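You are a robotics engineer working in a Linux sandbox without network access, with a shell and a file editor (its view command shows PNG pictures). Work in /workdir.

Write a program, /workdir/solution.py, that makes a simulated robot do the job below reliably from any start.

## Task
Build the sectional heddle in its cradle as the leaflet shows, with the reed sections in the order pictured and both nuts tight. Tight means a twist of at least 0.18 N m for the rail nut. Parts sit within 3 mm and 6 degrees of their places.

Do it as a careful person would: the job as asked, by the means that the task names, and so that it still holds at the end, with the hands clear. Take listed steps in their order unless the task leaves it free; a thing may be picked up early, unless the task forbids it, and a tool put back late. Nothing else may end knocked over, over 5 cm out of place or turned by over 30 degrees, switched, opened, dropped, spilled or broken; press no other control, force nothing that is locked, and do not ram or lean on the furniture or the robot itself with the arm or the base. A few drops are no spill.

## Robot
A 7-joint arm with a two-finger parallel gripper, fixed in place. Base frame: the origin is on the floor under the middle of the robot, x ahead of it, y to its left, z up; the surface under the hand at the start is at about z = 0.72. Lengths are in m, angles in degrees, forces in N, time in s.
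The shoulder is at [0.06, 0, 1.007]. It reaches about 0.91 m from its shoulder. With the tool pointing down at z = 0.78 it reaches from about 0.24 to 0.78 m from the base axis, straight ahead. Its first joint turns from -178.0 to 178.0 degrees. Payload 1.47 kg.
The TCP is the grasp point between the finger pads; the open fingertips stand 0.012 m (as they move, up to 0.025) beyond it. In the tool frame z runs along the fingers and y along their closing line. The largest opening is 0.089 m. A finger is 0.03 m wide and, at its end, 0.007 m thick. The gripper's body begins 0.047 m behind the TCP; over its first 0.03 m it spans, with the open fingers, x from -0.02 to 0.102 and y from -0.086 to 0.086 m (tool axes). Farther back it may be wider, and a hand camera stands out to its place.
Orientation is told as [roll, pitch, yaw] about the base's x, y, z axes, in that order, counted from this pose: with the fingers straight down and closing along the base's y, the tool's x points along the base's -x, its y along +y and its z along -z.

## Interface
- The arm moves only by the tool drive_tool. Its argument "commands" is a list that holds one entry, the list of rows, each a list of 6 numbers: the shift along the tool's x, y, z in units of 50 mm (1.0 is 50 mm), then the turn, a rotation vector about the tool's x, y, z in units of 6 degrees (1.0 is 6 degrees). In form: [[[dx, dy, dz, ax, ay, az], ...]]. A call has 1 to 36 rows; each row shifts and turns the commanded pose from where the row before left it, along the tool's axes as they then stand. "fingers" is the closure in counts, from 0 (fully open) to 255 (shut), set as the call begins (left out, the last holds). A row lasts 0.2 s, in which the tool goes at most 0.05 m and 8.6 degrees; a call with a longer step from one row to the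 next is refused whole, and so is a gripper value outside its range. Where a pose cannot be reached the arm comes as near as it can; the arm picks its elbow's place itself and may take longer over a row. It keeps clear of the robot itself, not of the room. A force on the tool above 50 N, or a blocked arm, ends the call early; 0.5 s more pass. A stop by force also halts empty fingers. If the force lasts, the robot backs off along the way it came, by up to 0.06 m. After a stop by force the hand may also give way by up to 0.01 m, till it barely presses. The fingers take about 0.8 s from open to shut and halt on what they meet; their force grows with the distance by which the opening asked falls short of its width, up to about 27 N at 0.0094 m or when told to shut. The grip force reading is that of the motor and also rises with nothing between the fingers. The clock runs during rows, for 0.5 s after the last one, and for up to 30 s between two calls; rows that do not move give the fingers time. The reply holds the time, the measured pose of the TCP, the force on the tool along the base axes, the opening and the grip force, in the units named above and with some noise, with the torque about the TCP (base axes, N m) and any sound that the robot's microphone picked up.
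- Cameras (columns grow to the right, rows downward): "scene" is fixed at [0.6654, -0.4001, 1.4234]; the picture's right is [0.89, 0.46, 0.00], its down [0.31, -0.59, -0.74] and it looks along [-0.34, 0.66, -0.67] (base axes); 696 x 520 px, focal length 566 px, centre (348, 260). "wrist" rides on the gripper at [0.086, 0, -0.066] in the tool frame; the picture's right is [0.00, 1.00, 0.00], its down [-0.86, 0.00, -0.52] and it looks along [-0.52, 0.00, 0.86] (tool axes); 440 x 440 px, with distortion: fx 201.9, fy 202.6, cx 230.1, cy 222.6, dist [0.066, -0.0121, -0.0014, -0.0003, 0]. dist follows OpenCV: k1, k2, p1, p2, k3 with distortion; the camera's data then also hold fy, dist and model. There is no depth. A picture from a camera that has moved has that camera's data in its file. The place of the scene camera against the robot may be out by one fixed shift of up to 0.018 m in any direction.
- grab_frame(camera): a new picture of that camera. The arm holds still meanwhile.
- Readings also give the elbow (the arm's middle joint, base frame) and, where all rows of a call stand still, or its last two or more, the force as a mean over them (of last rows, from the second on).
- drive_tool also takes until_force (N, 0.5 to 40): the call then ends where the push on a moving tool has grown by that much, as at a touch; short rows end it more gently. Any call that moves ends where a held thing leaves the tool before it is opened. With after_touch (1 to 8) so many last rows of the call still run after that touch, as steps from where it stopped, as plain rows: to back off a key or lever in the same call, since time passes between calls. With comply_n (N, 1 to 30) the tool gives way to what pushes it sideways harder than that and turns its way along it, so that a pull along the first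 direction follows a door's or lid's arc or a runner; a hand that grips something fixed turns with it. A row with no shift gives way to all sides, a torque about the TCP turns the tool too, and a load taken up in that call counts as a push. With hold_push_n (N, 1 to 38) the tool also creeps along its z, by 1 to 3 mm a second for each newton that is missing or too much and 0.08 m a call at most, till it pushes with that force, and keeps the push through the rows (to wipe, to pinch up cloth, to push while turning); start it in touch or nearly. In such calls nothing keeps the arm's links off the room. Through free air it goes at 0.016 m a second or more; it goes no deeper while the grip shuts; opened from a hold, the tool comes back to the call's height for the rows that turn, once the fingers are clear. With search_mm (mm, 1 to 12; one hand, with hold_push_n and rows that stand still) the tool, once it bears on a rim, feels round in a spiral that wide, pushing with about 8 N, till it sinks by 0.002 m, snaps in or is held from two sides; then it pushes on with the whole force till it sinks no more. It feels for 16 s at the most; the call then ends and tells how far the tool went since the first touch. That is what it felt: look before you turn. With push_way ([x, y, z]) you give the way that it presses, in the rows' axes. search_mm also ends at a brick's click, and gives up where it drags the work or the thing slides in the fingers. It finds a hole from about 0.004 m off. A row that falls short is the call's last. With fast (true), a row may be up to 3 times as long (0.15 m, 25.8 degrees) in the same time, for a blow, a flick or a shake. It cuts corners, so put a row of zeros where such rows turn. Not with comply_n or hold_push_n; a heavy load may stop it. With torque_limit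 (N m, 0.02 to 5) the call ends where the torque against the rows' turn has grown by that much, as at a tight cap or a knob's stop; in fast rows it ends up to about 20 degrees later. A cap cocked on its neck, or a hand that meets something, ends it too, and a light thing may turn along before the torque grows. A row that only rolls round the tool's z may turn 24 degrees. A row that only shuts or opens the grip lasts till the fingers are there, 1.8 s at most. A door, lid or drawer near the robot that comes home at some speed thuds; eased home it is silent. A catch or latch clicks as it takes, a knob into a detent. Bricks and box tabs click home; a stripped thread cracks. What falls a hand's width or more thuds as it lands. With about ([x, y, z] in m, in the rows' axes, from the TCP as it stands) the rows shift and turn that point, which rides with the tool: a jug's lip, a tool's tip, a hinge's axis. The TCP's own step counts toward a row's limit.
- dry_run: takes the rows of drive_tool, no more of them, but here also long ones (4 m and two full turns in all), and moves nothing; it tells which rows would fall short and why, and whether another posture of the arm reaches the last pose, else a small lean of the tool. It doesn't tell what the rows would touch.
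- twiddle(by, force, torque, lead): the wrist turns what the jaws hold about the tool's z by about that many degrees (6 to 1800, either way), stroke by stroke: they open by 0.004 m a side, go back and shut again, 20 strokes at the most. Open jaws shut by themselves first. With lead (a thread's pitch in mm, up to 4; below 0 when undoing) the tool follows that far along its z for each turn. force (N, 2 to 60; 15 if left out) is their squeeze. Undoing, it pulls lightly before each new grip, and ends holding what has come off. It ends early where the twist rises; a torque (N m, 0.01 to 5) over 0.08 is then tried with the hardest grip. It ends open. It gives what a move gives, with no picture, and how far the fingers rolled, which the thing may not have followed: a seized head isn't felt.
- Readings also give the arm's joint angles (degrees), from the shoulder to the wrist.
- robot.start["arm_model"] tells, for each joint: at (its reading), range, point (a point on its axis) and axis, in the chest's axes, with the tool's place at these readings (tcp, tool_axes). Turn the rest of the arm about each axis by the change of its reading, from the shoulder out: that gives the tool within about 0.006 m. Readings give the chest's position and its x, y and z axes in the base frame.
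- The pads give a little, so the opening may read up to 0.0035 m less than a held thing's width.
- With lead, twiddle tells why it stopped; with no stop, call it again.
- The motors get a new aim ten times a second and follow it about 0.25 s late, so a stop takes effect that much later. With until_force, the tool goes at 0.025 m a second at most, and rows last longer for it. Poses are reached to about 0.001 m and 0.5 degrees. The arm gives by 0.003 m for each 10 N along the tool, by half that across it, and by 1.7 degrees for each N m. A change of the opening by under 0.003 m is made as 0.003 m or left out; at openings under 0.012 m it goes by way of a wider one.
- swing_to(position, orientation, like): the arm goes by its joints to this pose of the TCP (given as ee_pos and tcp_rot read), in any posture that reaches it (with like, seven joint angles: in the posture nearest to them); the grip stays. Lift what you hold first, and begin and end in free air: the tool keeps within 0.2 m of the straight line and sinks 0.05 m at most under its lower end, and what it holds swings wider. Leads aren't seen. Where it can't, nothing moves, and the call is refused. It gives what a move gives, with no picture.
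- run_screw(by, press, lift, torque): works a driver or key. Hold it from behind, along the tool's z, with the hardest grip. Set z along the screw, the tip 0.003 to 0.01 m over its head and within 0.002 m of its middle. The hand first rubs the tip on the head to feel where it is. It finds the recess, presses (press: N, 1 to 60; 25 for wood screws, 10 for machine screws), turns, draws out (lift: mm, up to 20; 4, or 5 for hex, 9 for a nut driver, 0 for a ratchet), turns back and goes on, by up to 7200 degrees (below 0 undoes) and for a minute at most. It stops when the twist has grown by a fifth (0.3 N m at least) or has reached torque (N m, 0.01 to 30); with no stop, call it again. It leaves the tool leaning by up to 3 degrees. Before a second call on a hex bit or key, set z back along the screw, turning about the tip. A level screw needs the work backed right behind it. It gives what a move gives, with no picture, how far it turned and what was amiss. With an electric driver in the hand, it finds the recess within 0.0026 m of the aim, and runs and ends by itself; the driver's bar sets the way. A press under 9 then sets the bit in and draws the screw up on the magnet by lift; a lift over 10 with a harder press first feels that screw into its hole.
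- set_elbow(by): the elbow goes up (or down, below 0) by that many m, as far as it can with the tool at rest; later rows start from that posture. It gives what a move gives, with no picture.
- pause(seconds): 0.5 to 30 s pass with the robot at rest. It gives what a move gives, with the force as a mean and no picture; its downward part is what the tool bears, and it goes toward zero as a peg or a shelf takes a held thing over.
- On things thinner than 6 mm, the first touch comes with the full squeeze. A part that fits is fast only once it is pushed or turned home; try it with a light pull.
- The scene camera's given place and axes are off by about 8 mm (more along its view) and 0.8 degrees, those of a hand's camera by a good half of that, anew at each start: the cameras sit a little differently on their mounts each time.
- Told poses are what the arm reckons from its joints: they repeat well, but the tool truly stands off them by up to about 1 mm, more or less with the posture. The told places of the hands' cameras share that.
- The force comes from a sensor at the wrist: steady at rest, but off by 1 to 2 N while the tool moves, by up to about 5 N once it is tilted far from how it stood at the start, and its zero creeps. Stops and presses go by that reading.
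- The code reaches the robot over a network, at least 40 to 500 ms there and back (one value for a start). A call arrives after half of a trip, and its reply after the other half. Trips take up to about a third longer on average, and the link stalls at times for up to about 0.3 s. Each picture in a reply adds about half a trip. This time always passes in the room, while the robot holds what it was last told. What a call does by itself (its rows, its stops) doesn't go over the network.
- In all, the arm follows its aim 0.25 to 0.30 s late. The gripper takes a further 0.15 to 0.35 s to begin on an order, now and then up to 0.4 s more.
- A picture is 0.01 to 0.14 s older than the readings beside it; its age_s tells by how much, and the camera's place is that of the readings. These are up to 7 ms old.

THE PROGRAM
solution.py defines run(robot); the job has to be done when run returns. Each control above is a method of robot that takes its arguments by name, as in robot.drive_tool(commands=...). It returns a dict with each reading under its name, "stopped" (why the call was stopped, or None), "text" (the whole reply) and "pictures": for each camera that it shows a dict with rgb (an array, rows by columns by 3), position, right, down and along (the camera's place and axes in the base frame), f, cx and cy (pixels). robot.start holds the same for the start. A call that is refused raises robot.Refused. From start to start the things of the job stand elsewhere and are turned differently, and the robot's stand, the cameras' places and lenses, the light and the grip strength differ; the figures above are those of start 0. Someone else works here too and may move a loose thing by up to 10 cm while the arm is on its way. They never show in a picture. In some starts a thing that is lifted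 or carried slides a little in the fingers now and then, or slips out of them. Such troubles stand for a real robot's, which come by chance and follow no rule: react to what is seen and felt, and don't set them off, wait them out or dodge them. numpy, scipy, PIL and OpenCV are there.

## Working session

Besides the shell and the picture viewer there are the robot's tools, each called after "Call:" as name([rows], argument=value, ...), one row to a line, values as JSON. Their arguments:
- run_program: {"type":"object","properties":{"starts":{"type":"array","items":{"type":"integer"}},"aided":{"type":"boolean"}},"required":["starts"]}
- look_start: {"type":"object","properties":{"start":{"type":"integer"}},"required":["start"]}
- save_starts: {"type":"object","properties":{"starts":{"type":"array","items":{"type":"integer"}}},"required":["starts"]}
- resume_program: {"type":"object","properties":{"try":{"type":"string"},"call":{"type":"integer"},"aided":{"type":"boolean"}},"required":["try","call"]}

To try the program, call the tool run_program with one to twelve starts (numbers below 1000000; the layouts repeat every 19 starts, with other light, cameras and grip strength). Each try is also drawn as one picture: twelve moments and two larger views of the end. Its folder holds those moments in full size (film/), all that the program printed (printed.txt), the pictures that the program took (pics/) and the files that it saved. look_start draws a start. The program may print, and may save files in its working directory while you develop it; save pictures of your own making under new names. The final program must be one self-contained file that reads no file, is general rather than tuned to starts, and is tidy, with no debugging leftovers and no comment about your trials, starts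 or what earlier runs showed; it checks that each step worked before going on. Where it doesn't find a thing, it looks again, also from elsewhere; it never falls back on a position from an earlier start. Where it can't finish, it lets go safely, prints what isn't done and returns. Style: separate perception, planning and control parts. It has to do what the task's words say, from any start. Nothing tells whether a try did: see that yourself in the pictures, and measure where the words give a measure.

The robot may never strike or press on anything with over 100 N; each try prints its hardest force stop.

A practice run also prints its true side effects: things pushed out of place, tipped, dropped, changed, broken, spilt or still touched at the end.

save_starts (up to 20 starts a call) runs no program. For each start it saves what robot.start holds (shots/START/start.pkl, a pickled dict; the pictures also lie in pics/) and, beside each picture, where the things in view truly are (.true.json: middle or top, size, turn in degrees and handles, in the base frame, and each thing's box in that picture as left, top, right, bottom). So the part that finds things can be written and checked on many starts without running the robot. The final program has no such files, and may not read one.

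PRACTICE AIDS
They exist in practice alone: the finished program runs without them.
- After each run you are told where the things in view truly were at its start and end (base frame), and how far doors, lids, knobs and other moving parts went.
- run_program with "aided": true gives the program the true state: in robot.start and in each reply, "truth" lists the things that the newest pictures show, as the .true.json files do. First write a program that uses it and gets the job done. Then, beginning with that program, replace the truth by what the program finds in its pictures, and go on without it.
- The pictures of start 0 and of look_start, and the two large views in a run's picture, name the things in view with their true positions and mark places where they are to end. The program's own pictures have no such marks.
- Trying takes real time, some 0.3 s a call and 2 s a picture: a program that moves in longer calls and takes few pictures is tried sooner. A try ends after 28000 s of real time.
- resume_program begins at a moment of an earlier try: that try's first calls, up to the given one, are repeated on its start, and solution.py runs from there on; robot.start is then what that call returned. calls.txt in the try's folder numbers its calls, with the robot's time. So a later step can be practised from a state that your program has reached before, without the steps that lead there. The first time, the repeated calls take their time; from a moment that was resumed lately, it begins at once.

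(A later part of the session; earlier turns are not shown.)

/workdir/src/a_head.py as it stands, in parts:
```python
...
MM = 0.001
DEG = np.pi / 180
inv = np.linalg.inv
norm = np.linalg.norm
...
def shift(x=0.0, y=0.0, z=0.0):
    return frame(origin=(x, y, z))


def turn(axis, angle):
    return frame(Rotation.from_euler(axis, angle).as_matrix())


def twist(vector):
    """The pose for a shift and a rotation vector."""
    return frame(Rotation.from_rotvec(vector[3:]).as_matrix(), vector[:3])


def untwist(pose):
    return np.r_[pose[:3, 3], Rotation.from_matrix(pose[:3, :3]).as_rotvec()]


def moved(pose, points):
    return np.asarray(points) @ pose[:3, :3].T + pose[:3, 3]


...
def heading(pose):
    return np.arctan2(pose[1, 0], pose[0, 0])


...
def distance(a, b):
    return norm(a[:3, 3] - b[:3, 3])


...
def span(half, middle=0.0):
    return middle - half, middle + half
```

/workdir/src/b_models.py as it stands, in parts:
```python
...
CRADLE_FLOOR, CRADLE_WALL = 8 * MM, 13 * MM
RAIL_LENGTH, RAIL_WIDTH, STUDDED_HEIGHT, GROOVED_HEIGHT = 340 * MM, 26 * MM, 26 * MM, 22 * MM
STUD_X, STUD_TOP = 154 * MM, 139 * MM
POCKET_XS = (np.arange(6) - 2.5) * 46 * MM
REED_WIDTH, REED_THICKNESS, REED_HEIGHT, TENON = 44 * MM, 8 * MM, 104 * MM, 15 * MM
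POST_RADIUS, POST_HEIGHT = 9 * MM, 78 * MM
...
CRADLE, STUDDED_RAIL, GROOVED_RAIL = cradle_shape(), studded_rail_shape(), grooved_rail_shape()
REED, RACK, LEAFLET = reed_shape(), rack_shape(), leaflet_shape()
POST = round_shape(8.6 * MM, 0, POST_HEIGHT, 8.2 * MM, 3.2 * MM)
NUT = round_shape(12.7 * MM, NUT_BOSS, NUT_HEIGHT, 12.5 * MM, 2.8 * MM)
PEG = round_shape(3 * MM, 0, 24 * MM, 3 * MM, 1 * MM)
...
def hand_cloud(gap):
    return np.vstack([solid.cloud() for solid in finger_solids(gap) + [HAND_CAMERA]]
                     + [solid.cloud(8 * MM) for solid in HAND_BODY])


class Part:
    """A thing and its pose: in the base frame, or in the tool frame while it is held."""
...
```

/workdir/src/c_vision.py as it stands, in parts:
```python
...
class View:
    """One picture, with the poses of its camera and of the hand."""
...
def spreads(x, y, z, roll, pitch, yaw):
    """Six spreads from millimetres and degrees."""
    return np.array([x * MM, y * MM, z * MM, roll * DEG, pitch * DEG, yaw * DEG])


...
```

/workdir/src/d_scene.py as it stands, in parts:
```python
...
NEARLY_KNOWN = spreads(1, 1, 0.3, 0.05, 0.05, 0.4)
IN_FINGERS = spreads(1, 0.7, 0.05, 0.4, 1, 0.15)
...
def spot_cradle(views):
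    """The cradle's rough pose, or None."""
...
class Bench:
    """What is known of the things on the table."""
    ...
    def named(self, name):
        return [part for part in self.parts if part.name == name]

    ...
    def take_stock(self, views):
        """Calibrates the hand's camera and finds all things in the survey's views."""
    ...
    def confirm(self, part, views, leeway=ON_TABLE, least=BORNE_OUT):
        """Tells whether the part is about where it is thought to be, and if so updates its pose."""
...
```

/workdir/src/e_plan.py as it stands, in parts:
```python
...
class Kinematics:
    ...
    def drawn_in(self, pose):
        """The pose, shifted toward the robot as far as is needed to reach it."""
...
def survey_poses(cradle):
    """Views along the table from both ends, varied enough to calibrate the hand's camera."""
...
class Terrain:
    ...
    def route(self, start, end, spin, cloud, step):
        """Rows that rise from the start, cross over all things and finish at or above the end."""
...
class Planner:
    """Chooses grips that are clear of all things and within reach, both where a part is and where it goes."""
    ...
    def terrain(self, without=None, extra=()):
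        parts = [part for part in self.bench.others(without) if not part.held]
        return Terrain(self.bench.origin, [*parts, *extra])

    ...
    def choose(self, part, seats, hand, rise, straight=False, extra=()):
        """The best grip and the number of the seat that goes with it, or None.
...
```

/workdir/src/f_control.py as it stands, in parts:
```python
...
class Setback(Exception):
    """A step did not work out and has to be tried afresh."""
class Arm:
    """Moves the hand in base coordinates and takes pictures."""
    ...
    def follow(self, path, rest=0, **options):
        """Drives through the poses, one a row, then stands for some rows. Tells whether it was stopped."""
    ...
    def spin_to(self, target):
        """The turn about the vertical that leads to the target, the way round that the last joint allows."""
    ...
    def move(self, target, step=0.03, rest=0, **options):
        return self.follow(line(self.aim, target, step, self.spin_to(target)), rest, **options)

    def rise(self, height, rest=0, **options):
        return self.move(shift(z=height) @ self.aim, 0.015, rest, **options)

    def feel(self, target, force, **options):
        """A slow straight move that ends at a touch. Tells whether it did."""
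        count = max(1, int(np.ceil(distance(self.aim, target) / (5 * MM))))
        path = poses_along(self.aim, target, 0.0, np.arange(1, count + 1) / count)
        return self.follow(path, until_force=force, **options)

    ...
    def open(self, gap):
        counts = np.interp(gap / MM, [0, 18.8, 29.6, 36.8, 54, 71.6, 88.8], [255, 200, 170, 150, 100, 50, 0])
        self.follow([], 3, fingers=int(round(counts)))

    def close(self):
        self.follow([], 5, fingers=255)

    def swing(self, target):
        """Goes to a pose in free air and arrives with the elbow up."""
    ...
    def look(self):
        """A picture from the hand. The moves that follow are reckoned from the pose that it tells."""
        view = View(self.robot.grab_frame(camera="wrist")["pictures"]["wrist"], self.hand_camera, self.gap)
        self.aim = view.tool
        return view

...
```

```bash
cd /workdir; cat src/f_control.py src/g_job.py; cat dev/x_rec.py dev/lib.py dev/show.sh dev/build.py
```

```text
# ======================================================================================
# Control
# ======================================================================================

class Setback(Exception):
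    """A step did not work out and has to be tried afresh."""


class Arm:
    """Moves the hand in base coordinates and takes pictures."""

    def __init__(self, robot):
        self.robot, self.reply = robot, robot.start
        self.kinematics = Kinematics(robot.start)
        self.hand_camera, self.room_camera = Camera(True), Camera(False)
        self.aim = self.pose

    @property
    def pose(self):
        axes = Rotation.from_euler("xyz", self.reply["tcp_rot"], degrees=True).as_matrix()
        return frame(axes @ TOOL_DOWN[:3, :3], self.reply["ee_pos"])

    @property
    def gap(self):
        return float(np.clip(self.reply["finger_gap"], 0, FULL_OPENING))

    @property
    def force(self):
        return np.array(self.reply["wrist_force"])

    def follow(self, path, rest=0, **options):
        """Drives through the poses, one a row, then stands for some rows. Tells whether it was stopped."""
        path = list(path)
        path += [path[-1] if path else self.aim] * rest
        while path:
            chunk, path = path[:36], path[36:]
            steps = [untwist(inv(a) @ b) / spreads(50, 50, 50, 6, 6, 6) for a, b in zip([self.aim] + chunk, chunk)]
            self.reply = self.robot.drive_tool(commands=[np.round(steps, 6).tolist()], **options)
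            start, self.aim = self.aim, chunk[-1]
            if self.reply["stopped"] and "until_force" in options:
                way = unit(self.aim[:3, 3] - start[:3, 3])
                self.aim = shift(*(way * (way @ (self.pose - self.aim)[:3, 3]))) @ self.aim
            miss = untwist(inv(self.aim) @ self.pose)
            if norm(miss[:3]) > 6 * MM or norm(miss[3:]) > 2.5 * DEG:
                self.aim = self.pose
            if self.reply["stopped"]:
                return True
        return False

    def spin_to(self, target):
        """The turn about the vertical that leads to the target, the way round that the last joint allows."""
        spin = wrap(heading(target) - heading(self.aim))
        joints, now = self.kinematics.solve(target), np.array(self.reply["joint angles"]) * DEG
        if joints is not None:
            expected = (joints - now) @ [1, 0, np.cos(now[1]), 0, 0, 0, -1]
            spin += 2 * np.pi * np.round((expected - spin) / (2 * np.pi))
        return spin

    def move(self, target, step=0.03, rest=0, **options):
        return self.follow(line(self.aim, target, step, self.spin_to(target)), rest, **options)

    def rise(self, height, rest=0, **options):
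        return self.move(shift(z=height) @ self.aim, 0.015, rest, **options)

    def feel(self, target, force, **options):
        """A slow straight move that ends at a touch. Tells whether it did."""
        count = max(1, int(np.ceil(distance(self.aim, target) / (5 * MM))))
        path = poses_along(self.aim, target, 0.0, np.arange(1, count + 1) / count)
        return self.follow(path, until_force=force, **options)

    def grope(self, width, force):
        """Presses down and feels round for the mouth of a hole."""
        down = self.aim[:3, :3].T @ [0, 0, -1]
        self.reply = self.robot.drive_tool(commands=[[[0] * 6] * 5], hold_push_n=force, search_mm=width / MM,
                                           push_way=down.tolist())
        self.aim = self.pose

    def open(self, gap):
        counts = np.interp(gap / MM, [0, 18.8, 29.6, 36.8, 54, 71.6, 88.8], [255, 200, 170, 150, 100, 50, 0])
        self.follow([], 3, fingers=int(round(counts)))

    def close(self):
        self.follow([], 5, fingers=255)

    def swing(self, target):
        """Goes to a pose in free air and arrives with the elbow up."""
        joints = self.kinematics.solve(target)
        angles = Rotation.from_matrix(target[:3, :3] @ TOOL_DOWN[:3, :3].T).as_euler("xyz", degrees=True)
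        try:
            if joints is not None:
                self.reply = self.robot.swing_to(position=target[:3, 3].tolist(), orientation=angles.tolist(),
                                                 like=(joints / DEG).tolist())
                self.aim = self.pose
        except self.robot.Refused:
            pass
        self.move(target, rest=1)

    def look(self):
        """A picture from the hand. The moves that follow are reckoned from the pose that it tells."""
        view = View(self.robot.grab_frame(camera="wrist")["pictures"]["wrist"], self.hand_camera, self.gap)
        self.aim = view.tool
        return view

    def look_from_room(self, tool=None):
        picture = self.robot.grab_frame(camera="scene")["pictures"]["scene"]
        return View(picture, self.room_camera, self.gap, self.pose if tool is None else tool)


# ======================================================================================
# The job
# ======================================================================================

REED_ORDER = ("blue", "white", "yellow", "yellow", "white", "blue")
NUT_TORQUE, THREAD_PITCH = 0.26, 1.0


OFF = [np.array(x) * MM for x in [(2, 2), (0, 0), (0, 0), (2.5, 0), (0, 2.5), (-2.5, 0), (-2, -2), (0, 0), (2, 1), (0, 0), (0, 0), (0, 0)]]


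class Seat:
    """Where a part belongs: its pose on a base part, and from what height it is guided there."""

    def __init__(self, name, base, pose, guided):
        self.name, self.base, self.on_base, self.guided = name, base, pose, guided
        self.part = None

    @property
    def pose(self):
        return self.base.pose @ self.on_base


class Builder:
    def __init__(self, robot):
        self.arm = Arm(robot)
        self.bench = self.planner = self.held = None
        self.seats = []

    def travel(self, target, rest=4):
        arm = self.arm
        cloud = hand_cloud(round(arm.gap + 1 * MM, 3))
        if self.held:
            cloud = np.vstack([cloud, moved(self.held.pose, self.held.shape.cloud)])
        path = self.planner.terrain().route(arm.aim, target, arm.spin_to(target), cloud, 0.025 if self.held else 0.033)
        if arm.follow(path, rest):
            raise Setback("the move was stopped: " + arm.reply["stopped"])

    def survey(self):
        arm = self.arm
        cradle = spot_cradle([View(arm.robot.start["pictures"]["scene"], arm.room_camera, arm.gap, arm.pose)])
        poses = [arm.kinematics.drawn_in(pose) for pose in survey_poses(cradle)]
        arm.rise(max(0, 1.08 - arm.aim[2, 3]))
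        arm.swing(arm.kinematics.drawn_in(shift(z=1.08 - poses[0][2, 3]) @ poses[0]))
        views = []
        for pose in poses:
            arm.move(pose, 0.04, rest=5)
            views.append(arm.look())
        self.bench = Bench(cradle)
        self.bench.take_stock(views)
        self.planner = Planner(arm.kinematics, self.bench)
        print(untwist(arm.hand_camera.error) / spreads(1, 1, 1, 1, 1, 1))  # DEV
        for part in self.bench.parts: print("  ", part.name, (untwist(inv(self.bench.origin) @ part.pose) / spreads(1, 1, 1, 1, 1, 1))[[0, 1, 2, 5]].round(1), np.round(getattr(part, "lab", 0)))  # DEV

    def pick(self, part, grip):
        arm, bench = self.arm, self.bench
        arm.open(grip.opening)
        self.travel(shift(z=45 * MM) @ part.pose @ grip.tool)
        views = [arm.look()]
        if not bench.confirm(part, views):
            raise Setback("not there")
        arm.move(shift(z=35 * MM) @ part.pose @ grip.tool, 0.01)
        if arm.feel(part.pose @ grip.tool, 6):
            raise Setback("bump")
        views.append(arm.look())
        bench.confirm(part, views, NEARLY_KNOWN)
        arm.close()
        view = arm.look()
        print("   closed", arm.gap, untwist(inv(part.pose @ grip.tool) @ view.tool) / spreads(1, 1, 1, 1, 1, 1))
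        if part.shape is POST:
            bench.parts.append(Part("peg", PEG, part.pose))
        part.pose, part.held, self.held = inv(view.tool) @ part.pose, True, part
        arm.rise(30 * MM, 3)
        view = arm.look()
        bench.confirm(part, [view], SLIDING, 2)
        bench.confirm(part, [view], IN_FINGERS)

    def follow_base(self):
        for seat in self.seats:
            if seat.part and seat.part.shape is not STUDDED_RAIL:
                seat.part.pose = seat.pose

    def aim_at(self, seat, turned, offset, tolerance):
        arm, bench, part = self.arm, self.bench, self.held
        for attempt in range(4):
            view = arm.look()
            if attempt == 0:
                bench.confirm(seat.base, [view], NEARLY_KNOWN)
                self.follow_base()
                bench.confirm(part, [view], IN_FINGERS)
            goal = seat.pose @ offset @ turned @ inv(part.pose)
            miss = untwist(inv(seat.pose @ offset) @ view.tool @ part.pose @ inv(turned))
            print("   miss", miss / spreads(1, 1, 1, 1, 1, 1))
            if norm(miss[:2]) < tolerance and norm(miss[3:]) < 0.6 * DEG:
                break
            if norm(miss[3:]) < 0.6 * DEG:
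                goal = shift(*(seat.pose[:3, :3] @ -miss[:3])) @ view.tool
            arm.move(goal, 0.01, rest=2)

    def left(self, seat, turned):
        view = self.arm.look()
        miss = untwist(inv(seat.pose) @ view.tool @ self.held.pose @ inv(turned))
        print("   left", miss / spreads(1, 1, 1, 1, 1, 1), self.arm.force, self.arm.reply["ft_torque"])
        self.bench.confirm(self.held, [view], SLIDING, 2)
        return miss[2]

    def install(self, part, seat):
        arm, bench = self.arm, self.bench
        print(seat.name, arm.reply["time"], len(REC.log))

        def turns(grip):
            if part.shape.is_round:
                return [(seat.pose @ turn("z", yaw - heading(grip.tool)), 0) for yaw in (0, np.pi)]
            if part.shape is REED:
                return [(seat.pose @ turn("z", yaw), 3 * ((turn("z", yaw) @ grip.tool)[0, 0] > 0)) for yaw in (0, np.pi)]
            return [(seat.pose @ turn("z", yaw), 0) for yaw in (0, np.pi)]

        grip, pose = self.planner.choose(part, turns, arm.aim, seat.guided + 20 * MM, straight=part.shape is NUT)
        turned = inv(seat.pose) @ pose
        print("   grip", round(heading(inv(bench.origin) @ part.pose @ grip.tool) / DEG), grip.tilt / DEG, grip.tool[:3, 3] / MM)
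        self.pick(part, grip)
        aside = shift(x=-4 * MM) if part.shape is REED else np.eye(4)
        hover = shift(z=seat.guided + 4 * MM)
        self.travel(seat.pose @ aside @ hover @ turned @ inv(part.pose))
        height = (inv(seat.pose) @ arm.aim @ part.pose)[2, 3]
        if height > seat.guided + 25 * MM:
            self.aim_at(seat, turned, aside @ shift(z=height), 1.2 * MM)
        arm.feel(seat.pose @ aside @ hover @ turned @ inv(part.pose), 5)
        if part.shape is REED:
            arm.move(seat.pose @ hover @ turned @ inv(part.pose), 0.01, rest=3)
        self.aim_at(seat, turned, hover @ shift(*OFF.pop(0)), 0.6 * MM)
        arm.feel(shift(z=-seat.guided - 11 * MM) @ arm.aim, 5)
        left = self.left(seat, turned)
        for _ in range(2):
            if left > seat.guided - 5 * MM and part.shape is not NUT:
                arm.grope(4 * MM, 8)
                print("   grope", arm.reply["text"].split("\n")[9:], arm.reply["stopped"])
                left = self.left(seat, turned)
        if left > seat.guided - 5 * MM and part.shape is not NUT:
            raise Setback("rim")
        if part.shape is not NUT:
            arm.feel(shift(z=-left - 7 * MM) @ arm.aim, 12)
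            left = self.left(seat, turned)
        if part.shape is NUT:
            for k in range(5):
                arm.reply = arm.robot.twiddle(by=1800, force=15, torque=NUT_TORQUE, lead=THREAD_PITCH)
                print(arm.reply["text"].split("\n")[9:], arm.reply["joint angles"], arm.reply["time"], arm.force, arm.gap, untwist(inv(seat.pose @ turned) @ arm.pose @ part.pose) / spreads(1, 1, 1, 1, 1, 1))
                arm.aim = arm.pose
                arm.look()
                if arm.reply["stopped"]:
                    break
        arm.open(grip.opening)
        part.pose, part.held, self.held, seat.part = seat.pose, False, None, part
        arm.rise(45 * MM, 3)
        bench.confirm(part, [arm.look()], spreads(2, 2, 2, 2, 2, 1))

    def build(self):
        self.survey()
        bench = self.bench
        cradle, rail = bench.named("cradle")[0], bench.named("studded rail")[0]
        self.seats = [Seat("studded rail", cradle, shift(z=CRADLE_FLOOR), CRADLE_WALL)]
        self.seats += [Seat(f"{colour} reed", rail, shift(x, 0, STUDDED_HEIGHT - TENON), TENON)
                       for colour, x in zip(REED_ORDER, POCKET_XS)][::-1]
        top = STUDDED_HEIGHT + POST_HEIGHT
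        self.seats += [Seat("post", rail, shift(x, 0, STUDDED_HEIGHT), STUD_TOP - STUDDED_HEIGHT) for x in span(STUD_X)]
        self.seats.append(Seat("grooved rail", rail, shift(z=top), STUD_TOP - top))
        self.seats += [Seat("nut", rail, shift(x, 0, top + GROOVED_HEIGHT), STUD_TOP - top - GROOVED_HEIGHT) for x in span(STUD_X)]
        for seat in self.seats:
            free = [part for part in bench.named(seat.name) if all(other.part is not part for other in self.seats)]
            self.install(min(free, key=lambda part: distance(part.pose, seat.pose)), seat)


def run(robot):
    Builder(robot).build()
import pickle as _pk, time as _time, traceback as _tb
np.set_printoptions(precision=2,suppress=True,linewidth=220)
class _Rec:
    def __init__(s,robot):
        s._r=robot; s.start=robot.start; s.Refused=robot.Refused; s.log=[('start',{},robot.start)]
    def __getattr__(s,name):
        f=getattr(s._r,name)
        def call(**k):
            try: r=f(**k)
            except s.Refused as e:
                s.log.append((name,k,str(e))); print('   REFUSED',name,e); raise
            s.log.append((name,k,r))
            if r.get('stopped'): print('   [%d] %s stopped: %s F=%s'%(len(s.log)-1,name,r['stopped'],r.get('wrist_force')))
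            return r
        return call
_run=run
def run(robot):
    rec=_Rec(robot); globals()['REC']=rec
    t=_time.process_time()
    try: _run(rec)
    except Exception: print(_tb.format_exc())
    print('cpu',_time.process_time()-t,'calls',len(rec.log))
    _pk.dump(rec.log,open('log.pkl','wb'))
import sys,glob,pickle,json,os,time
sys.path.insert(0,'/workdir/dev')
from mont import mont
exec(compile(''.join(open(f).read() for f in sorted(glob.glob('/workdir/src/*.py'))),'/workdir/dev/_all.py','exec'))
open('/workdir/dev/_all.py','w').write(''.join(open(f).read() for f in sorted(glob.glob('/workdir/src/*.py'))))
np.set_printoptions(precision=2,suppress=True,linewidth=200)
def draw(view,parts,s=2,allparts=None,crop=None):
    im=cv2.resize(view.rgb,None,fx=s,fy=s,interpolation=cv2.INTER_CUBIC)
    for p in parts:
        for o in outlines(p,[view],allparts or parts):
            px,n,_=o.drawn();off,c=o.measure(1.)
            for q,f,k,w in zip(px,off,c,o.weights):
                col=(0,255,0) if abs(f)<.5 and k>2 else (0,200,255) if abs(f)<1 and k>2 else (255,0,255)
                cv2.circle(im,tuple(((q+.5)*s-.5).round().astype(int).tolist()),1 if s>2 else 0,col,-1)
    if crop is not None: im=im[crop[1]*s:crop[3]*s,crop[0]*s:crop[2]*s]
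    return im
def pv(T): 
    v=untwist(T);return np.r_[v[:3]*1000,v[3:]/DEG]
def truth(start):
    L=[]
    for c in ['scene','wrist']:
        L+=[((t['name'],tuple(t['centre'])),t) for t in json.load(open(f'/workdir/shots/{start}/pics/000_{c}.true.json'))['things']]
    return list(dict(L).values())
class Fake: pass
def load(run):
    L=pickle.load(open(f'/workdir/runs/{run}/log.pkl','rb'));r=Fake();r.start=L[0][2];arm=Arm(r);V={}
    for i,(n,k,rep) in enumerate(L):
        if isinstance(rep,str): continue
        if n=='grab_frame':
            c=k['camera'];V[i]=View(rep['pictures'][c],arm.hand_camera if c=='wrist' else arm.room_camera,arm.gap,arm.pose)
        elif 'ee_pos' in rep: arm.reply=rep
    return arm,L,V
#!/bin/bash
sed 's/drive_tool stopped: stopped in row \([0-9]*\): the force on the tool changed by as much as was asked; the commanded pose now lies on the row.s line, as far along as the tool got/TOUCH \1/; s/  */ /g' /workdir/runs/$1/printed.txt
import sys,glob
src=''.join(open(f).read() for f in sorted(glob.glob('/workdir/src/*.py')))
src=src.rstrip()+'\n'
for extra in sys.argv[1:]:
    src+='\n\n'+open(f'/workdir/dev/x_{extra}.py').read()
compile(src,'s','exec')
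open('/workdir/solution.py','w').write(src)
print(len(src.splitlines()),'lines')
```

```bash
cd /workdir; dev/show.sh 009_start3 | cut -c1-260; ls runs runs/009_start3 runs/009_start3/film
```

```text
[-2.36 0.97 -2.91 0.03 0.35 0.21]
 cradle [ 0. -0. 0. -0.] 0
 studded rail [41.5 78.4 0. 2.8] 0
 grooved rail [ 45.5 -99.9 -0.3 173.9] 0
 blue reed [-264.9 14.9 2.4 0. ] [ 54. 5. -35.]
 blue reed [ 264.4 -135. 3. 0.5] [ 72. -1. -32.]
 red reed [265.3 14.8 2.6 0. ] [60. 42. 34.]
 white reed [-264.6 89.7 3.2 0. ] [69. 1. 5.]
 yellow reed [-264.9 -134.8 3.3 -0.6] [83. 5. 73.]
 red reed [-264.6 -60.1 2.5 -0.2] [52. 54. 37.]
 rack [-265.1 -22.2 -0.1 -0. ] 0
 rack [265.1 -22.2 -0.6 180. ] 0
 post [-370.1 29.9 0.3 0.6] 0
 post [370.1 29.6 -0. 0.5] 0
 nut [-344.3 118.9 0.2 0.6] 0
 nut [346.5 -71.1 -0.2 0.6] 0
 white reed [ 265.2 89.7 3. -179.9] [81. 6. 21.]
 yellow reed [ 265.1 -59.9 3.2 -179.6] [76. 6. 52.]
 leaflet [ 0. 143.6 0. -0. ] 0
studded rail 56.3 28
 grip 3 0.0 [ 0. 0. 31.42]
 confirm studded rail 0.96 [ 0.28 -0.04 0.1 0. -0.05 0.01]
 confirm studded rail 0.91 [-0.14 0.21 -0.27 0. 0.03 0.02]
 closed 0.0258 [-0.38 -0.04 0.27 0.06 -0.08 0.15]
 confirm studded rail 0.87 [-0.05 0.27 -0.05 0.02 0.08 -0.07]
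 confirm studded rail 0.85 [-0.05 0.27 -0.01 0.03 0.08 -0.08]
 confirm cradle 0.95 [ 0.17 -0.19 -0.42 0. 0.01 0.04]
 confirm studded rail 0.85 [ 0. -0.02 0.01 0.03 -0.03 0. ]
 miss [-2.2 -2.19 0.56 -0. -0.22 0.05]
 miss [-0.18 0.12 0.24 0.01 -0.23 0.06]
 [43] TOUCH 3 F=[-1.3, -0.5, -1.4]
 left [ 2.22 1.88 12.44 -0.06 -0.23 0.28] [-1.3 -0.5 -1.4] [0.03, -0.01, 0.15]
 confirm studded rail 0.85 [ 0.23 0.08 0.15 0.01 -1.5 0.04]
 [45] drive_tool stopped: stopped in row 5: it sank and bears again, or is held from two sides; the commanded pose is now the measured one F=[0.0, -0.6, 1.0]
 grope ['elbow: [0.1929, -0.0249, 1.2722]', "joints allow a turn about the tool's z of: [60.0, -330.0]", 'the tool went since the first touch: [-0.0026, 0.0019, -0.0084]', 'chest position: [0.0, 0.0, 1.0071]', 'chest axes: [[1.0, 0.0, 0.0], [0.0, 1.0, 0.0], [0
 left [-0.64 0.32 -1.06 0.65 0.16 -0.47] [ 0. -0.6 1. ] [0.07, -0.09, 0.11]
 confirm studded rail 0.86 [ 0.29 0.2 1.41 -0.05 -0.16 0.06]
 [47] TOUCH 2 F=[-0.4, 0.0, 0.1]
 left [-0.58 0.41 -1.12 0.61 0.12 -0.44] [-0.4 0. 0.1] [-0.17, -0.06, 0.1]
 confirm studded rail 0.86 [ 0.29 0.17 1.41 -0.06 -0.16 -0.01]
 confirm studded rail 0.93 [-0.23 0.11 0.66 -0.31 -0.21 -0.43]
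blue reed 113.3 52
 grip -179 0.0 [ 0. 0. 109.16]
 confirm blue reed 0.62 [-0.4 -0.14 -0.16 0.03 0. -0.23]
 confirm blue reed 0.65 [ 0.25 -0.08 -0.17 0. 0. 0. ]
 closed 0.008 [-0.3 -0.43 -0.12 0.03 -0.31 -0.09]
 confirm blue reed 0.64 [ 1.04 -0.05 -0.95 0.36 0.29 -0.01]
 confirm blue reed 0.61 [ 0.39 -0.08 -0. 0.35 -0.2 -0.01]
 confirm studded rail 0.96 [-0.08 -0.12 0.04 0. -0. 0.04]
 confirm blue reed 0.57 [ 0.63 0.11 -0. 0.04 -0.3 -0.02]
 miss [ 1.32 -0.69 -0.36 0.11 -0.28 0.07]
 miss [-0.36 0.02 -0.53 0.11 -0.29 0.08]
 confirm studded rail 0.95 [-0.06 -0.15 0.17 -0. -0. 0.03]
 confirm blue reed 0.53 [-0.28 -0.23 -0. -0.12 0.54 -0.02]
 miss [ 0.1 -0.65 0.19 0. 0.26 0.04]
 miss [ 0.52 0.53 -0.29 -0.01 0.25 0.04]
 miss [ 0.09 -0.61 -0.31 -0.01 0.26 0.03]
 miss [-0.38 -0.07 0.61 0. 0.25 0.03]
 [75] TOUCH 6 F=[-0.5, -0.3, 1.3]
 left [-0.05 0.98 -0.93 -0. 0.28 0.04] [-0.5 -0.3 1.3] [0.03, -0.02, 0.0]
 confirm blue reed 0.56 [ 0.6 -0.71 -0.68 -0.49 -0.01 0.01]
 [77] TOUCH 2 F=[-0.6, -0.3, 0.3]
 left [ 0.07 1.27 -0.91 -0.05 0.27 -0. ] [-0.6 -0.3 0.3] [0.04, -0.02, -0.02]
 confirm blue reed 0.56 [ 1.45 -0.75 -1.13 -0.54 -0.29 0.01]
 confirm blue reed 0.55 [-3.02 -0.11 -1.24 0.39 2.15 0.31]
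white reed 159.3 82
 grip -180 0.0 [ 0. 0. 109.16]
 confirm white reed 0.65 [ 0.38 0.14 0.01 -0.01 -0. 0.37]
 confirm white reed 0.66 [ 0.03 0.1 -0.06 -0.02 -0. -0.31]
 closed 0.008 [-0.3 0.35 0.14 -0.12 0.35 -0.18]
 confirm white reed 0.57 [-0.28 -0.55 -0.06 -0.17 0.16 -0. ]
 confirm white reed 0.57 [-0.23 -0.55 0. -0.18 0.16 -0. ]
 confirm studded rail 0.91 [ 0.04 -0.25 0.15 0. -0. -0.04]
 confirm white reed 0.54 [ 0.7 0.14 -0. 0.04 -0.16 0.02]
 miss [-1.21 -0.41 -2.06 0.12 0.14 0.08]
 miss [ 0.07 -0.07 0.12 0.13 0.15 0.08]
 confirm studded rail 0.88 [ 0.09 0.03 0.05 0. -0. 0. ]
 confirm white reed 0.61 [ 0.08 -0.11 -0. -0.11 0.36 -0. ]
 miss [ 0.7 -0.86 1.03 -0.17 -0.47 0.06]
 miss [ 0.17 0.28 0.24 -0.16 -0.46 0.07]
 [101] TOUCH 6 F=[0.0, -0.3, 0.4]
 left [-0.15 0.78 1.52 -0.16 -0.45 0.05] [ 0. -0.3 0.4] [0.06, -0.05, 0.0]
 confirm white reed 0.7 [-1.9 0.66 -3.23 0.49 -0.33 -0. ]
 [103] TOUCH 2 F=[-0.1, -1.2, 0.6]
 left [-0.1 1.01 1.45 -0.2 -0.53 0.02] [-0.1 -1.2 0.6] [0.07, 0.03, -0.02]
 confirm white reed 0.58 [ 0. 0.56 -2.41 0.44 -1.09 0.02]
 confirm white reed 0.64 [ 0.12 0.12 -0.13 0.33 0.04 -0.02]
yellow reed 197.1 108
 grip -180 0.0 [ 0. 0. 109.16]
 confirm yellow reed 0.68 [ 0.07 0.01 0.05 -0.01 -0. -0.05]
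 confirm yellow reed 0.63 [-0.01 0.13 -0.09 -0. -0.01 -0.14]
 closed 0.008 [-0.06 0.16 0.12 -0.29 0.08 -0.14]
 confirm yellow reed 0.64 [ 0.23 0.42 -0.68 0.26 -0.32 0.02]
 confirm yellow reed 0.65 [ 0.41 0.43 -0. 0.25 -0.15 0.02]
 confirm studded rail 0.99 [ 0.59 -0.2 0.11 0. 0. 0. ]
 confirm yellow reed 0.49 [ 0.32 -0.31 -0. -0.15 0.24 -0.03]
 miss [-0.87 -0.91 -0.38 0.03 -0.15 0.39]
 miss [ 0.18 -0. -0.4 0.03 -0.14 0.39]
 confirm studded rail 0.85 [-0.28 0.07 0.15 0. 0. 0.11]
 confirm yellow reed 0.54 [-0.19 -0.35 -0. -0.18 0.17 -0. ]
 miss [-2.49 0.56 0.83 0.2 -0.29 -0.22]
 miss [-0.46 0.96 -0.26 0.2 -0.18 -0.23]
 miss [-0.09 -0.82 0.76 0.17 -0.19 -0.22]
 miss [ 0.21 -0.14 -0.18 0.17 -0.03 -0.24]
 [131] TOUCH 3 F=[-0.4, 0.7, 1.0]
 left [ 2.34 0.01 14.24 0.14 -0.18 -0.23] [-0.4 0.7 1. ] [0.14, -0.01, 0.01]
 confirm yellow reed 0.57 [-0.18 0.15 -0.39 0.05 -0.1 -0.01]
 [133] drive_tool stopped: stopped in row 5: it sank and bears again, or is held from two sides; the commanded pose is now the measured one F=[-0.7, -0.7, 1.3]
 grope ['elbow: [0.1119, 0.0131, 1.3001]', "joints allow a turn about the tool's z of: [250.0, -100.0]", 'the tool went since the first touch: [-0.0004, 0.0041, -0.015]', 'chest position: [0.0, 0.0, 1.0071]', 'chest axes: [[1.0, 0.0, 0.0], [0.0, 1.0, 0.0], [0.
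 left [-0.67 0.71 -0.71 -0.01 -0.79 -0.11] [-0.7 -0.7 1.3] [0.06, -0.05, 0.01]
 confirm yellow reed 0.61 [-0.04 0.13 -0.17 0.06 -0.39 0.01]
 [135] TOUCH 2 F=[-0.2, -0.7, 1.0]
 left [-0.56 1.77 -0.85 0.01 -0.76 -0.11] [-0.2 -0.7 1. ] [0.1, -0.03, 0.0]
 confirm yellow reed 0.55 [ 0.04 0.57 -0.31 0.33 -0.55 0.02]
 confirm yellow reed 0.73 [ 0.49 0.96 1.58 0.42 -0.67 -0.03]
yellow reed 246.2 140
 grip 179 0.0 [ 0. 0. 109.16]
 confirm yellow reed 0.7 [-0.16 -0.41 -0.07 0. 0. 0.51]
 confirm yellow reed 0.72 [-0.59 -0.08 -0.22 0.01 -0. 0.07]
 closed 0.008 [-0.74 0.03 0.31 0.06 -0.1 0.35]
 confirm yellow reed 0.68 [ 0.37 0.09 -0.73 0.05 0.19 -0.02]
 confirm yellow reed 0.7 [ 0.09 0.08 -0. 0.05 0.08 -0.02]
 confirm studded rail 0.92 [-0.67 0.74 0.01 0.01 -0. 0.07]
 confirm yellow reed 0.5 [-0.14 -0.09 -0. -0.04 -0.35 -0. ]
 miss [ 0.74 -0.97 0.25 0.15 -0.12 0.19]
 miss [ 0.26 -0.15 0.37 0.16 -0.13 0.19]
 confirm studded rail 0.93 [-0.09 0.17 0.13 0. 0. -0.08]
 confirm yellow reed 0.62 [ 0.21 -0.08 -0. -0.02 -0.06 0. ]
 miss [ 0.4 -3.06 0.26 0.02 -0.18 -0.1 ]
 miss [ 0.12 -0.11 0.09 0.02 -0.19 -0.08]
 [159] TOUCH 3 F=[-0.1, -0.7, 0.3]
 left [ 0.22 2.69 14.26 0.05 -0.16 -0.09] [-0.1 -0.7 0.3] [0.13, -0.06, 0.01]
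 confirm yellow reed 0.56 [ 0.97 -0.27 -0.4 -0.22 -0.34 0. ]
 grope ['elbow: [0.115, 0.0181, 1.2992]', "joints allow a turn about the tool's z of: [240.0, -100.0]", 'the tool went since the first touch: [-0.0006, -0.0009, -0.0007]', 'chest position: [-0.0001, 0.0, 1.0071]', 'chest axes: [[1.0, 0.0, 0.0001], [0.0, 1.0, 0
 left [ 0.29 4.36 13.65 0.61 -0.02 -0.04] [ 0.7 -1.3 7.8] [0.23, -0.07, 0.0]
 confirm yellow reed 0.5 [ 0.63 -0.16 0.18 -0.14 -0.02 -0.01]
 grope ['elbow: [0.1141, 0.018, 1.2992]', "joints allow a turn about the tool's z of: [240.0, -100.0]", 'the tool went since the first touch: [-0.0009, -0.0009, -0.0008]', 'chest position: [-0.0001, 0.0, 1.0071]', 'chest axes: [[1.0, 0.0, 0.0001], [0.0, 1.0, 0
 left [ 1.22 3.28 12.75 0.66 -0.03 -0.36] [ 0.8 -0.9 7.6] [0.14, -0.15, -0.01]
 confirm yellow reed 0.49 [ 0.38 -0.25 1.04 -0.19 -0.07 0.01]
Traceback (most recent call last):
 File "solution.py", line 1311, in run
 try: _run(rec)
 ~~~~^^^^^
 File "solution.py", line 1289, in run
 Builder(robot).build()
 ~~~~~~~~~~~~~~~~~~~~^^
 File "solution.py", line 1285, in build
 self.install(min(free, key=lambda part: distance(part.pose, seat.pose)), seat)
 ~~~~~~~~~~~~^^^^^^^^^^^^^^^^^^^^^^^^^^^^^^^^^^^^^^^^^^^^^^^^^^^^^^^^^^^^^^^^^^
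 File "solution.py", line 1255, in install
 raise Setback("rim")
<run_path>.Setback: rim

cpu 21.364242061 calls 165
runs:
002_start9
003_start0
004_start0
005_start0
006_start0
007_start1
007_start12
007_start18
007_start3
008_start3
009_start3

runs/009_start3:
calls.txt
film
film.png
log.pkl
pics
printed.txt
solution.py

runs/009_start3/film:
00_0s.png
01_23s.png
02_40s.png
03_56s.png
04_87s.png
05_113s.png
06_137s.png
07_165s.png
08_197s.png
09_224s.png
10_267s.png
11_314s.png
```

View /workdir/start0/pics/000_scene.png

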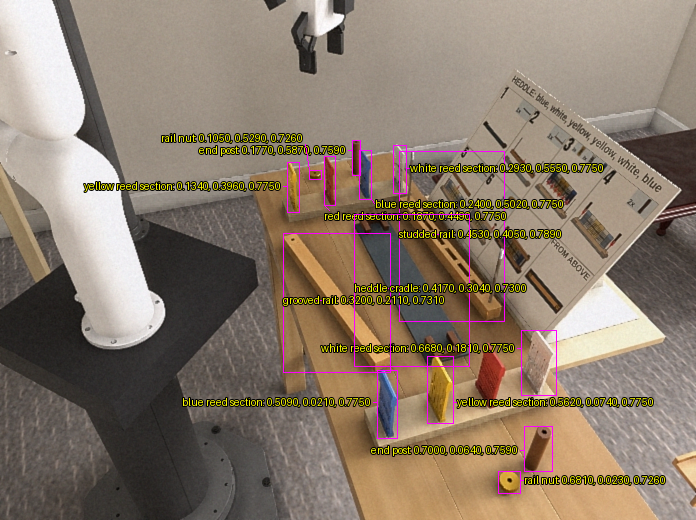

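```bash
cd /workdir; cat > src/g_job.py <<'EOF'


# ======================================================================================
# The job
# ======================================================================================

REED_ORDER = ("blue", "white", "yellow", "yellow", "white", "blue")
NUT_TORQUE, THREAD_PITCH = 0.26, 1.0
HOVER = 3.5 * MM
U = spreads(1, 1, 1, 1, 1, 1)  # DEV


def nudges(spacing):
    """Offsets to try round the aim, the nearest first."""
    rings = [(0, [0, 0]), (1, [90, 270, 30, 210, 150, 330]), (1.8, [0, 180, 60, 240, 120, 300])]
    return [shift(ring * spacing * np.cos(angle * DEG), ring * spacing * np.sin(angle * DEG))
            for ring, angles in rings for angle in angles]


class Seat:
    """Where a part belongs: its pose on a base part, and from what height it is guided there."""

    def __init__(self, name, base, pose, guided):
        self.name, self.base, self.on_base, self.guided = name, base, pose, guided
        self.part = None

    @property
    def pose(self):
        return self.base.pose @ self.on_base


class Builder:
    def __init__(self, robot):
        self.arm = Arm(robot)
        self.bench = self.planner = self.held = None
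        self.seats = []

    def travel(self, target, rest=4):
        arm = self.arm
        cloud = hand_cloud(round(arm.gap + 1 * MM, 3))
        if self.held:
            cloud = np.vstack([cloud, moved(self.held.pose, self.held.shape.cloud)])
        path = self.planner.terrain().route(arm.aim, target, arm.spin_to(target), cloud, 0.025 if self.held else 0.033)
        if arm.follow(path, rest):
            raise Setback("the move was stopped: " + arm.reply["stopped"])

    def survey(self):
        arm = self.arm
        cradle = spot_cradle([View(arm.robot.start["pictures"]["scene"], arm.room_camera, arm.gap, arm.pose)])
        poses = [arm.kinematics.drawn_in(pose) for pose in survey_poses(cradle)]
        arm.rise(max(0, 1.08 - arm.aim[2, 3]))
        arm.swing(arm.kinematics.drawn_in(shift(z=1.08 - poses[0][2, 3]) @ poses[0]))
        views = []
        for pose in poses:
            arm.move(pose, 0.04, rest=5)
            views.append(arm.look())
        self.bench = Bench(cradle)
        self.bench.take_stock(views)
        self.planner = Planner(arm.kinematics, self.bench)
        print(untwist(arm.hand_camera.error) / U)  # DEV
        print([(part.name, *(untwist(inv(self.bench.origin) @ part.pose) / U)[[0, 1]].round().astype(int).tolist()) for part in self.bench.parts])  # DEV

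    def pick(self, part, grip):
        arm, bench = self.arm, self.bench
        arm.open(grip.opening)
        self.travel(shift(z=45 * MM) @ part.pose @ grip.tool)
        views = [arm.look()]
        if not bench.confirm(part, views):
            raise Setback("not there")
        arm.move(shift(z=35 * MM) @ part.pose @ grip.tool, 0.01)
        if arm.feel(part.pose @ grip.tool, 6):
            raise Setback("bump")
        arm.close()
        view = arm.look()
        print("   closed", arm.gap, untwist(inv(part.pose @ grip.tool) @ view.tool) / U)  # DEV
        if part.shape is POST:
            bench.parts.append(Part("peg", PEG, part.pose))
        part.pose, part.held, self.held = inv(view.tool) @ part.pose, True, part
        bench.confirm(part, [view], IN_FINGERS)
        arm.rise(30 * MM, 3)
        bench.confirm(part, [arm.look()], IN_FINGERS)

    def follow_base(self):
        for seat in self.seats:
            if seat.part and seat.part.shape is not STUDDED_RAIL:
                seat.part.pose = seat.pose

    def miss(self, seat, turned, offset=np.eye(4)):
        return untwist(inv(seat.pose @ offset) @ self.arm.aim @ self.held.pose @ inv(turned))

    def aim_at(self, seat, turned, offset, tolerance):
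        arm, bench, part = self.arm, self.bench, self.held
        swivel = min(0.6 * DEG, tolerance / np.abs(part.shape.points[:, 0]).max())
        for attempt in range(6):
            view = arm.look()
            if attempt == 0:
                bench.confirm(seat.base, [view], NEARLY_KNOWN)
                self.follow_base()
                bench.confirm(part, [view], IN_FINGERS)
            miss = self.miss(seat, turned, offset)
            print("   miss", miss / U)  # DEV
            miss[3:] *= np.abs(miss[3:]) > [0.6 * DEG, max(swivel, 0.3 * DEG), swivel]
            if (norm(miss[:2]) < tolerance and not miss[3:].any()) or attempt == 5:
                break
            place = seat.pose @ offset
            arm.move(place @ inv(twist(miss * (1 if attempt == 0 else 0.7))) @ inv(place) @ view.tool, 0.01, rest=2)

    def left(self, seat, turned):
        self.arm.look()
        miss = self.miss(seat, turned)
        print("   left", miss / U, self.arm.force, self.arm.reply["ft_torque"])  # DEV
        return miss[2]

    def insert(self, seat, turned):
        arm, part = self.arm, self.held
        for nudge in nudges(2 * MM if part.shape is REED else 1.3 * MM):
            self.aim_at(seat, turned, nudge @ shift(z=seat.guided + HOVER), 0.6 * MM)
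            arm.feel(shift(z=-seat.guided - HOVER - 7 * MM) @ arm.aim, 5)
            left = self.left(seat, turned)
            if left < seat.guided - 5 * MM or part.shape is NUT:
                break
            arm.rise(seat.guided + HOVER - left, 2)
        else:
            raise Setback("rim")
        for force in (10, 15, 20):
            if part.shape is NUT or left < 1 * MM:
                break
            arm.feel(shift(z=-left - 7 * MM) @ arm.aim, force, comply_n=2)
            before, left = left, self.left(seat, turned)
            if left < 2.5 * MM:
                break

    def install(self, part, seat):
        arm, bench = self.arm, self.bench
        print(seat.name, arm.reply["time"], len(REC.log))  # DEV

        def turns(grip):
            if part.shape.is_round:
                return [(seat.pose @ turn("z", yaw - heading(grip.tool)), 0) for yaw in (0, np.pi)]
            if part.shape is REED:
                return [(seat.pose @ turn("z", yaw), 3 * ((turn("z", yaw) @ grip.tool)[0, 0] > 0)) for yaw in (0, np.pi)]
            return [(seat.pose @ turn("z", yaw), 0) for yaw in (0, np.pi)]

        grip, pose = self.planner.choose(part, turns, arm.aim, seat.guided + 20 * MM, straight=part.shape is NUT)
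        turned = inv(seat.pose) @ pose
        print("   grip", round(heading(inv(bench.origin) @ part.pose @ grip.tool) / DEG), grip.tilt / DEG, grip.tool[:3, 3] / MM)  # DEV
        self.pick(part, grip)
        aside = shift(x=-4 * MM) if part.shape is REED else np.eye(4)
        hover = shift(z=seat.guided + HOVER)
        self.travel(seat.pose @ aside @ hover @ turned @ inv(part.pose))
        height = self.miss(seat, turned)[2]
        if height > seat.guided + 25 * MM:
            self.aim_at(seat, turned, aside @ shift(z=height), 1.5 * MM)
        arm.feel(seat.pose @ aside @ hover @ turned @ inv(part.pose), 5)
        arm.move(seat.pose @ hover @ turned @ inv(part.pose), 0.01, rest=3)
        self.insert(seat, turned)
        if part.shape is NUT:
            for k in range(6):
                arm.reply = arm.robot.twiddle(by=1800, force=15, torque=NUT_TORQUE, lead=THREAD_PITCH)
                print([l for l in arm.reply["text"].split("\n") if l.split(":")[0] not in ("chest position", "chest axes", "elbow")], {k: v for k, v in arm.reply.items() if k not in ("text", "truth", "pictures")}.keys())  # DEV
                self.left(seat, turned)
                if arm.reply["stopped"]:
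                    break
        arm.open(grip.opening)
        part.pose, part.held, self.held, seat.part = seat.pose, False, None, part
        arm.rise(45 * MM, 3)
        bench.confirm(part, [arm.look()], spreads(2, 2, 2, 2, 2, 1), 2)

    def build(self):
        self.survey()
        bench = self.bench
        cradle, rail = bench.named("cradle")[0], bench.named("studded rail")[0]
        self.seats = [Seat("studded rail", cradle, shift(z=CRADLE_FLOOR), CRADLE_WALL)]
        self.seats += [Seat(f"{colour} reed", rail, shift(x, 0, STUDDED_HEIGHT - TENON), TENON)
                       for colour, x in zip(REED_ORDER, POCKET_XS)][::-1]
        top = STUDDED_HEIGHT + POST_HEIGHT
        self.seats += [Seat("post", rail, shift(x, 0, STUDDED_HEIGHT), STUD_TOP - STUDDED_HEIGHT) for x in span(STUD_X)]
        self.seats.append(Seat("grooved rail", rail, shift(z=top), STUD_TOP - top))
        self.seats += [Seat("nut", rail, shift(x, 0, top + GROOVED_HEIGHT), STUD_TOP - top - GROOVED_HEIGHT) for x in span(STUD_X)]
        for seat in self.seats:
            free = [part for part in bench.named(seat.name) if all(other.part is not part for other in self.seats)]
            self.install(min(free, key=lambda part: distance(part.pose, seat.pose)), seat)


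def run(robot):
    Builder(robot).build()
EOF
python3 dev/build.py rec
```

```text
1326 lines
```

Call:
run_program(starts=[3], aided=true)

```text
start 3: the program ran to its end; ended at 875 s after 331 calls; force stops 0; side effects: none; picture: runs/010_start3/film.png
truly, at the start (base frame, m): studded rail middle [0.539, 0.079, 0.789], turned -87.0 degrees; blue reed section middle [0.475, 0.385, 0.775], turned -90.0 degrees; white reed section middle [0.55, -0.145, 0.775], turned -90.0 degrees; yellow reed section middle [0.325, 0.385, 0.775], turned -90.0 degrees; yellow reed section middle [0.4, -0.145, 0.775], turned -90.0 degrees; white reed section middle [0.55, 0.385, 0.775], turned -90.0 degrees; blue reed section middle [0.325, -0.145, 0.775], turned -90.0 degrees; end post middle [0.49, 0.49, 0.759], turned -90.0 degrees; end post middle [0.49, -0.25, 0.759], turned -90.0 degrees; grooved rail middle [0.36, 0.074, 0.731], turned -96.0 degrees; rail nut middle [0.579, 0.464, 0.726], turned -127.0 degrees; rail nut middle [0.389, -0.227, 0.726], turned 135.0 degrees; red reed section middle [0.475, -0.145, 0.775], turned -90.0 degrees; heddle cradle middle [0.46, 0.12, 0.73], turned -90.0 degrees; sectional heddle leaflet middle [0.704, 0.12, 0.853], turned -90.0 degrees
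truly, at the end (base frame, m): studded rail middle [0.46, 0.119, 0.797], turned -90.0 degrees; blue reed section middle [0.46, 0.235, 0.791], turned -90.0 degrees; white reed section middle [0.46, 0.05, 0.791], turned -90.0 degrees; yellow reed section middle [0.46, 0.142, 0.791], turned -90.0 degrees; yellow reed section middle [0.46, 0.096, 0.791], turned -90.0 degrees; white reed section middle [0.46, 0.189, 0.791], turned -90.0 degrees; blue reed section middle [0.46, 0.005, 0.791], turned -90.0 degrees; end post middle [0.461, 0.273, 0.793], turned -91.0 degrees; end post middle [0.459, -0.034, 0.793], turned -91.0 degrees; grooved rail middle [0.46, 0.12, 0.843], turned -90.0 degrees; rail nut middle [0.46, 0.273, 0.86], turned 14.0 degrees; rail nut middle [0.46, -0.035, 0.86], turned -113.0 degrees; red reed section middle [0.475, -0.145, 0.775], turned -90.0 degrees; heddle cradle middle [0.46, 0.12, 0.73], turned -90.0 degrees; sectional heddle leaflet middle [0.704, 0.12, 0.853], turned -90.0 degrees
m nut 0.86 [-0.03  0.05 -0.    0.04  0.18  0.  ]
   miss [ 0.12 -0.09 -1.17 -0.11  0.24  0.1 ]
   [321] drive_tool stopped: stopped in row 3: the force on the tool changed by as much as was asked; the commanded pose now lies on the row's line, as far along as the tool got F=[0.0, -1.1, 1.0]
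   left [ 0.52  0.27 10.33 -0.13  0.24  0.09] [ 0.  -1.1  1. ] [0.19, -0.02, 0.02]
['time: 761.5', 'ee_pos: [0.4594, -0.0334, 0.89]', 'tcp_rot: [-0.8, 0.6, 19.7]', 'wrist_force: [-0.2, -1.4, 0.9]', 'mean force: [0.03, -1.69, 0.85]', 'ft_torque: [0.22, -0.06, 0.02]', 'finger_gap: 0.0388', 'grip_force: 0.0', 'joint angles: [-12.6, -7.0, 8.2, 138.1, 0.1, 49.1, 155.7]', 'fingers rolled: 1150.0', 'strokes: 7'] dict_keys(['stopped', 'time', 'ee_pos', 'tcp_rot', 'wrist_force', 'mean force', 'ft_torque', 'finger_gap', 'grip_force', 'joint angles', 'elbow', 'chest position', 'chest axes', 'fingers rolled', 'strokes'])
   left [  1.35  -1.09   7.8   -2.77   0.51 109.71] [-0.2 -1.4  0.9] [0.22, -0.06, 0.02]
['time: 822.6', 'ee_pos: [0.4594, -0.0327, 0.8874]', 'tcp_rot: [-0.3, 1.0, 19.3]', 'wrist_force: [-0.3, -1.1, 1.0]', 'mean force: [-0.37, -1.48, 1.01]', 'ft_torque: [0.16, -0.07, 0.02]', 'finger_gap: 0.0388', 'grip_force: 0.1', 'joint angles: [-11.7, -6.3, 7.2, 137.8, 0.2, 49.2, 156.1]', 'fingers rolled: 900.0', 'strokes: 6'] dict_keys(['stopped', 'time', 'ee_pos', 'tcp_rot', 'wrist_force', 'mean force', 'ft_torque', 'finger_gap', 'grip_force', 'joint angles', 'elbow', 'chest position', 'chest axes', 'fingers rolled', 'strokes'])
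   left [  0.38  -1.37   4.97  -2.81   1.17 109.3 ] [-0.3 -1.1  1. ] [0.16, -0.07, 0.02]
   [327] twiddle stopped: the twist at the wrist rose to the torque asked for F=[0.0, -1.5, 1.4]
['time: 869.9', 'ee_pos: [0.4607, -0.0347, 0.8865]', 'tcp_rot: [1.4, -0.4, 159.0]', 'wrist_force: [0.0, -1.5, 1.4]', 'mean force: [-0.02, -1.42, 1.41]', 'ft_torque: [0.23, -0.02, 0.01]', 'finger_gap: 0.0388', 'grip_force: 0.0', 'joint angles: [-3.7, -5.9, -0.7, 137.5, -1.7, 49.2, 17.8]', 'fingers rolled: 400.0', 'strokes: 5', 'stopped: the twist at the wrist rose to the torque asked for'] dict_keys(['stopped', 'time', 'ee_pos', 'tcp_rot', 'wrist_force', 'mean force', 'ft_torque', 'finger_gap', 'grip_force', 'joint angles', 'elbow', 'chest position', 'chest axes', 'fingers rolled', 'strokes'])
   left [   2.28    0.92    4.34    1.83   -0.29 -110.97] [ 0.  -1.5  1.4] [0.23, -0.02, 0.01]
   confirm nut 0.91 [ 1.43 -0.35 -2.32  2.6   0.04 -0.01]
cpu 20.383165855 calls 332
```

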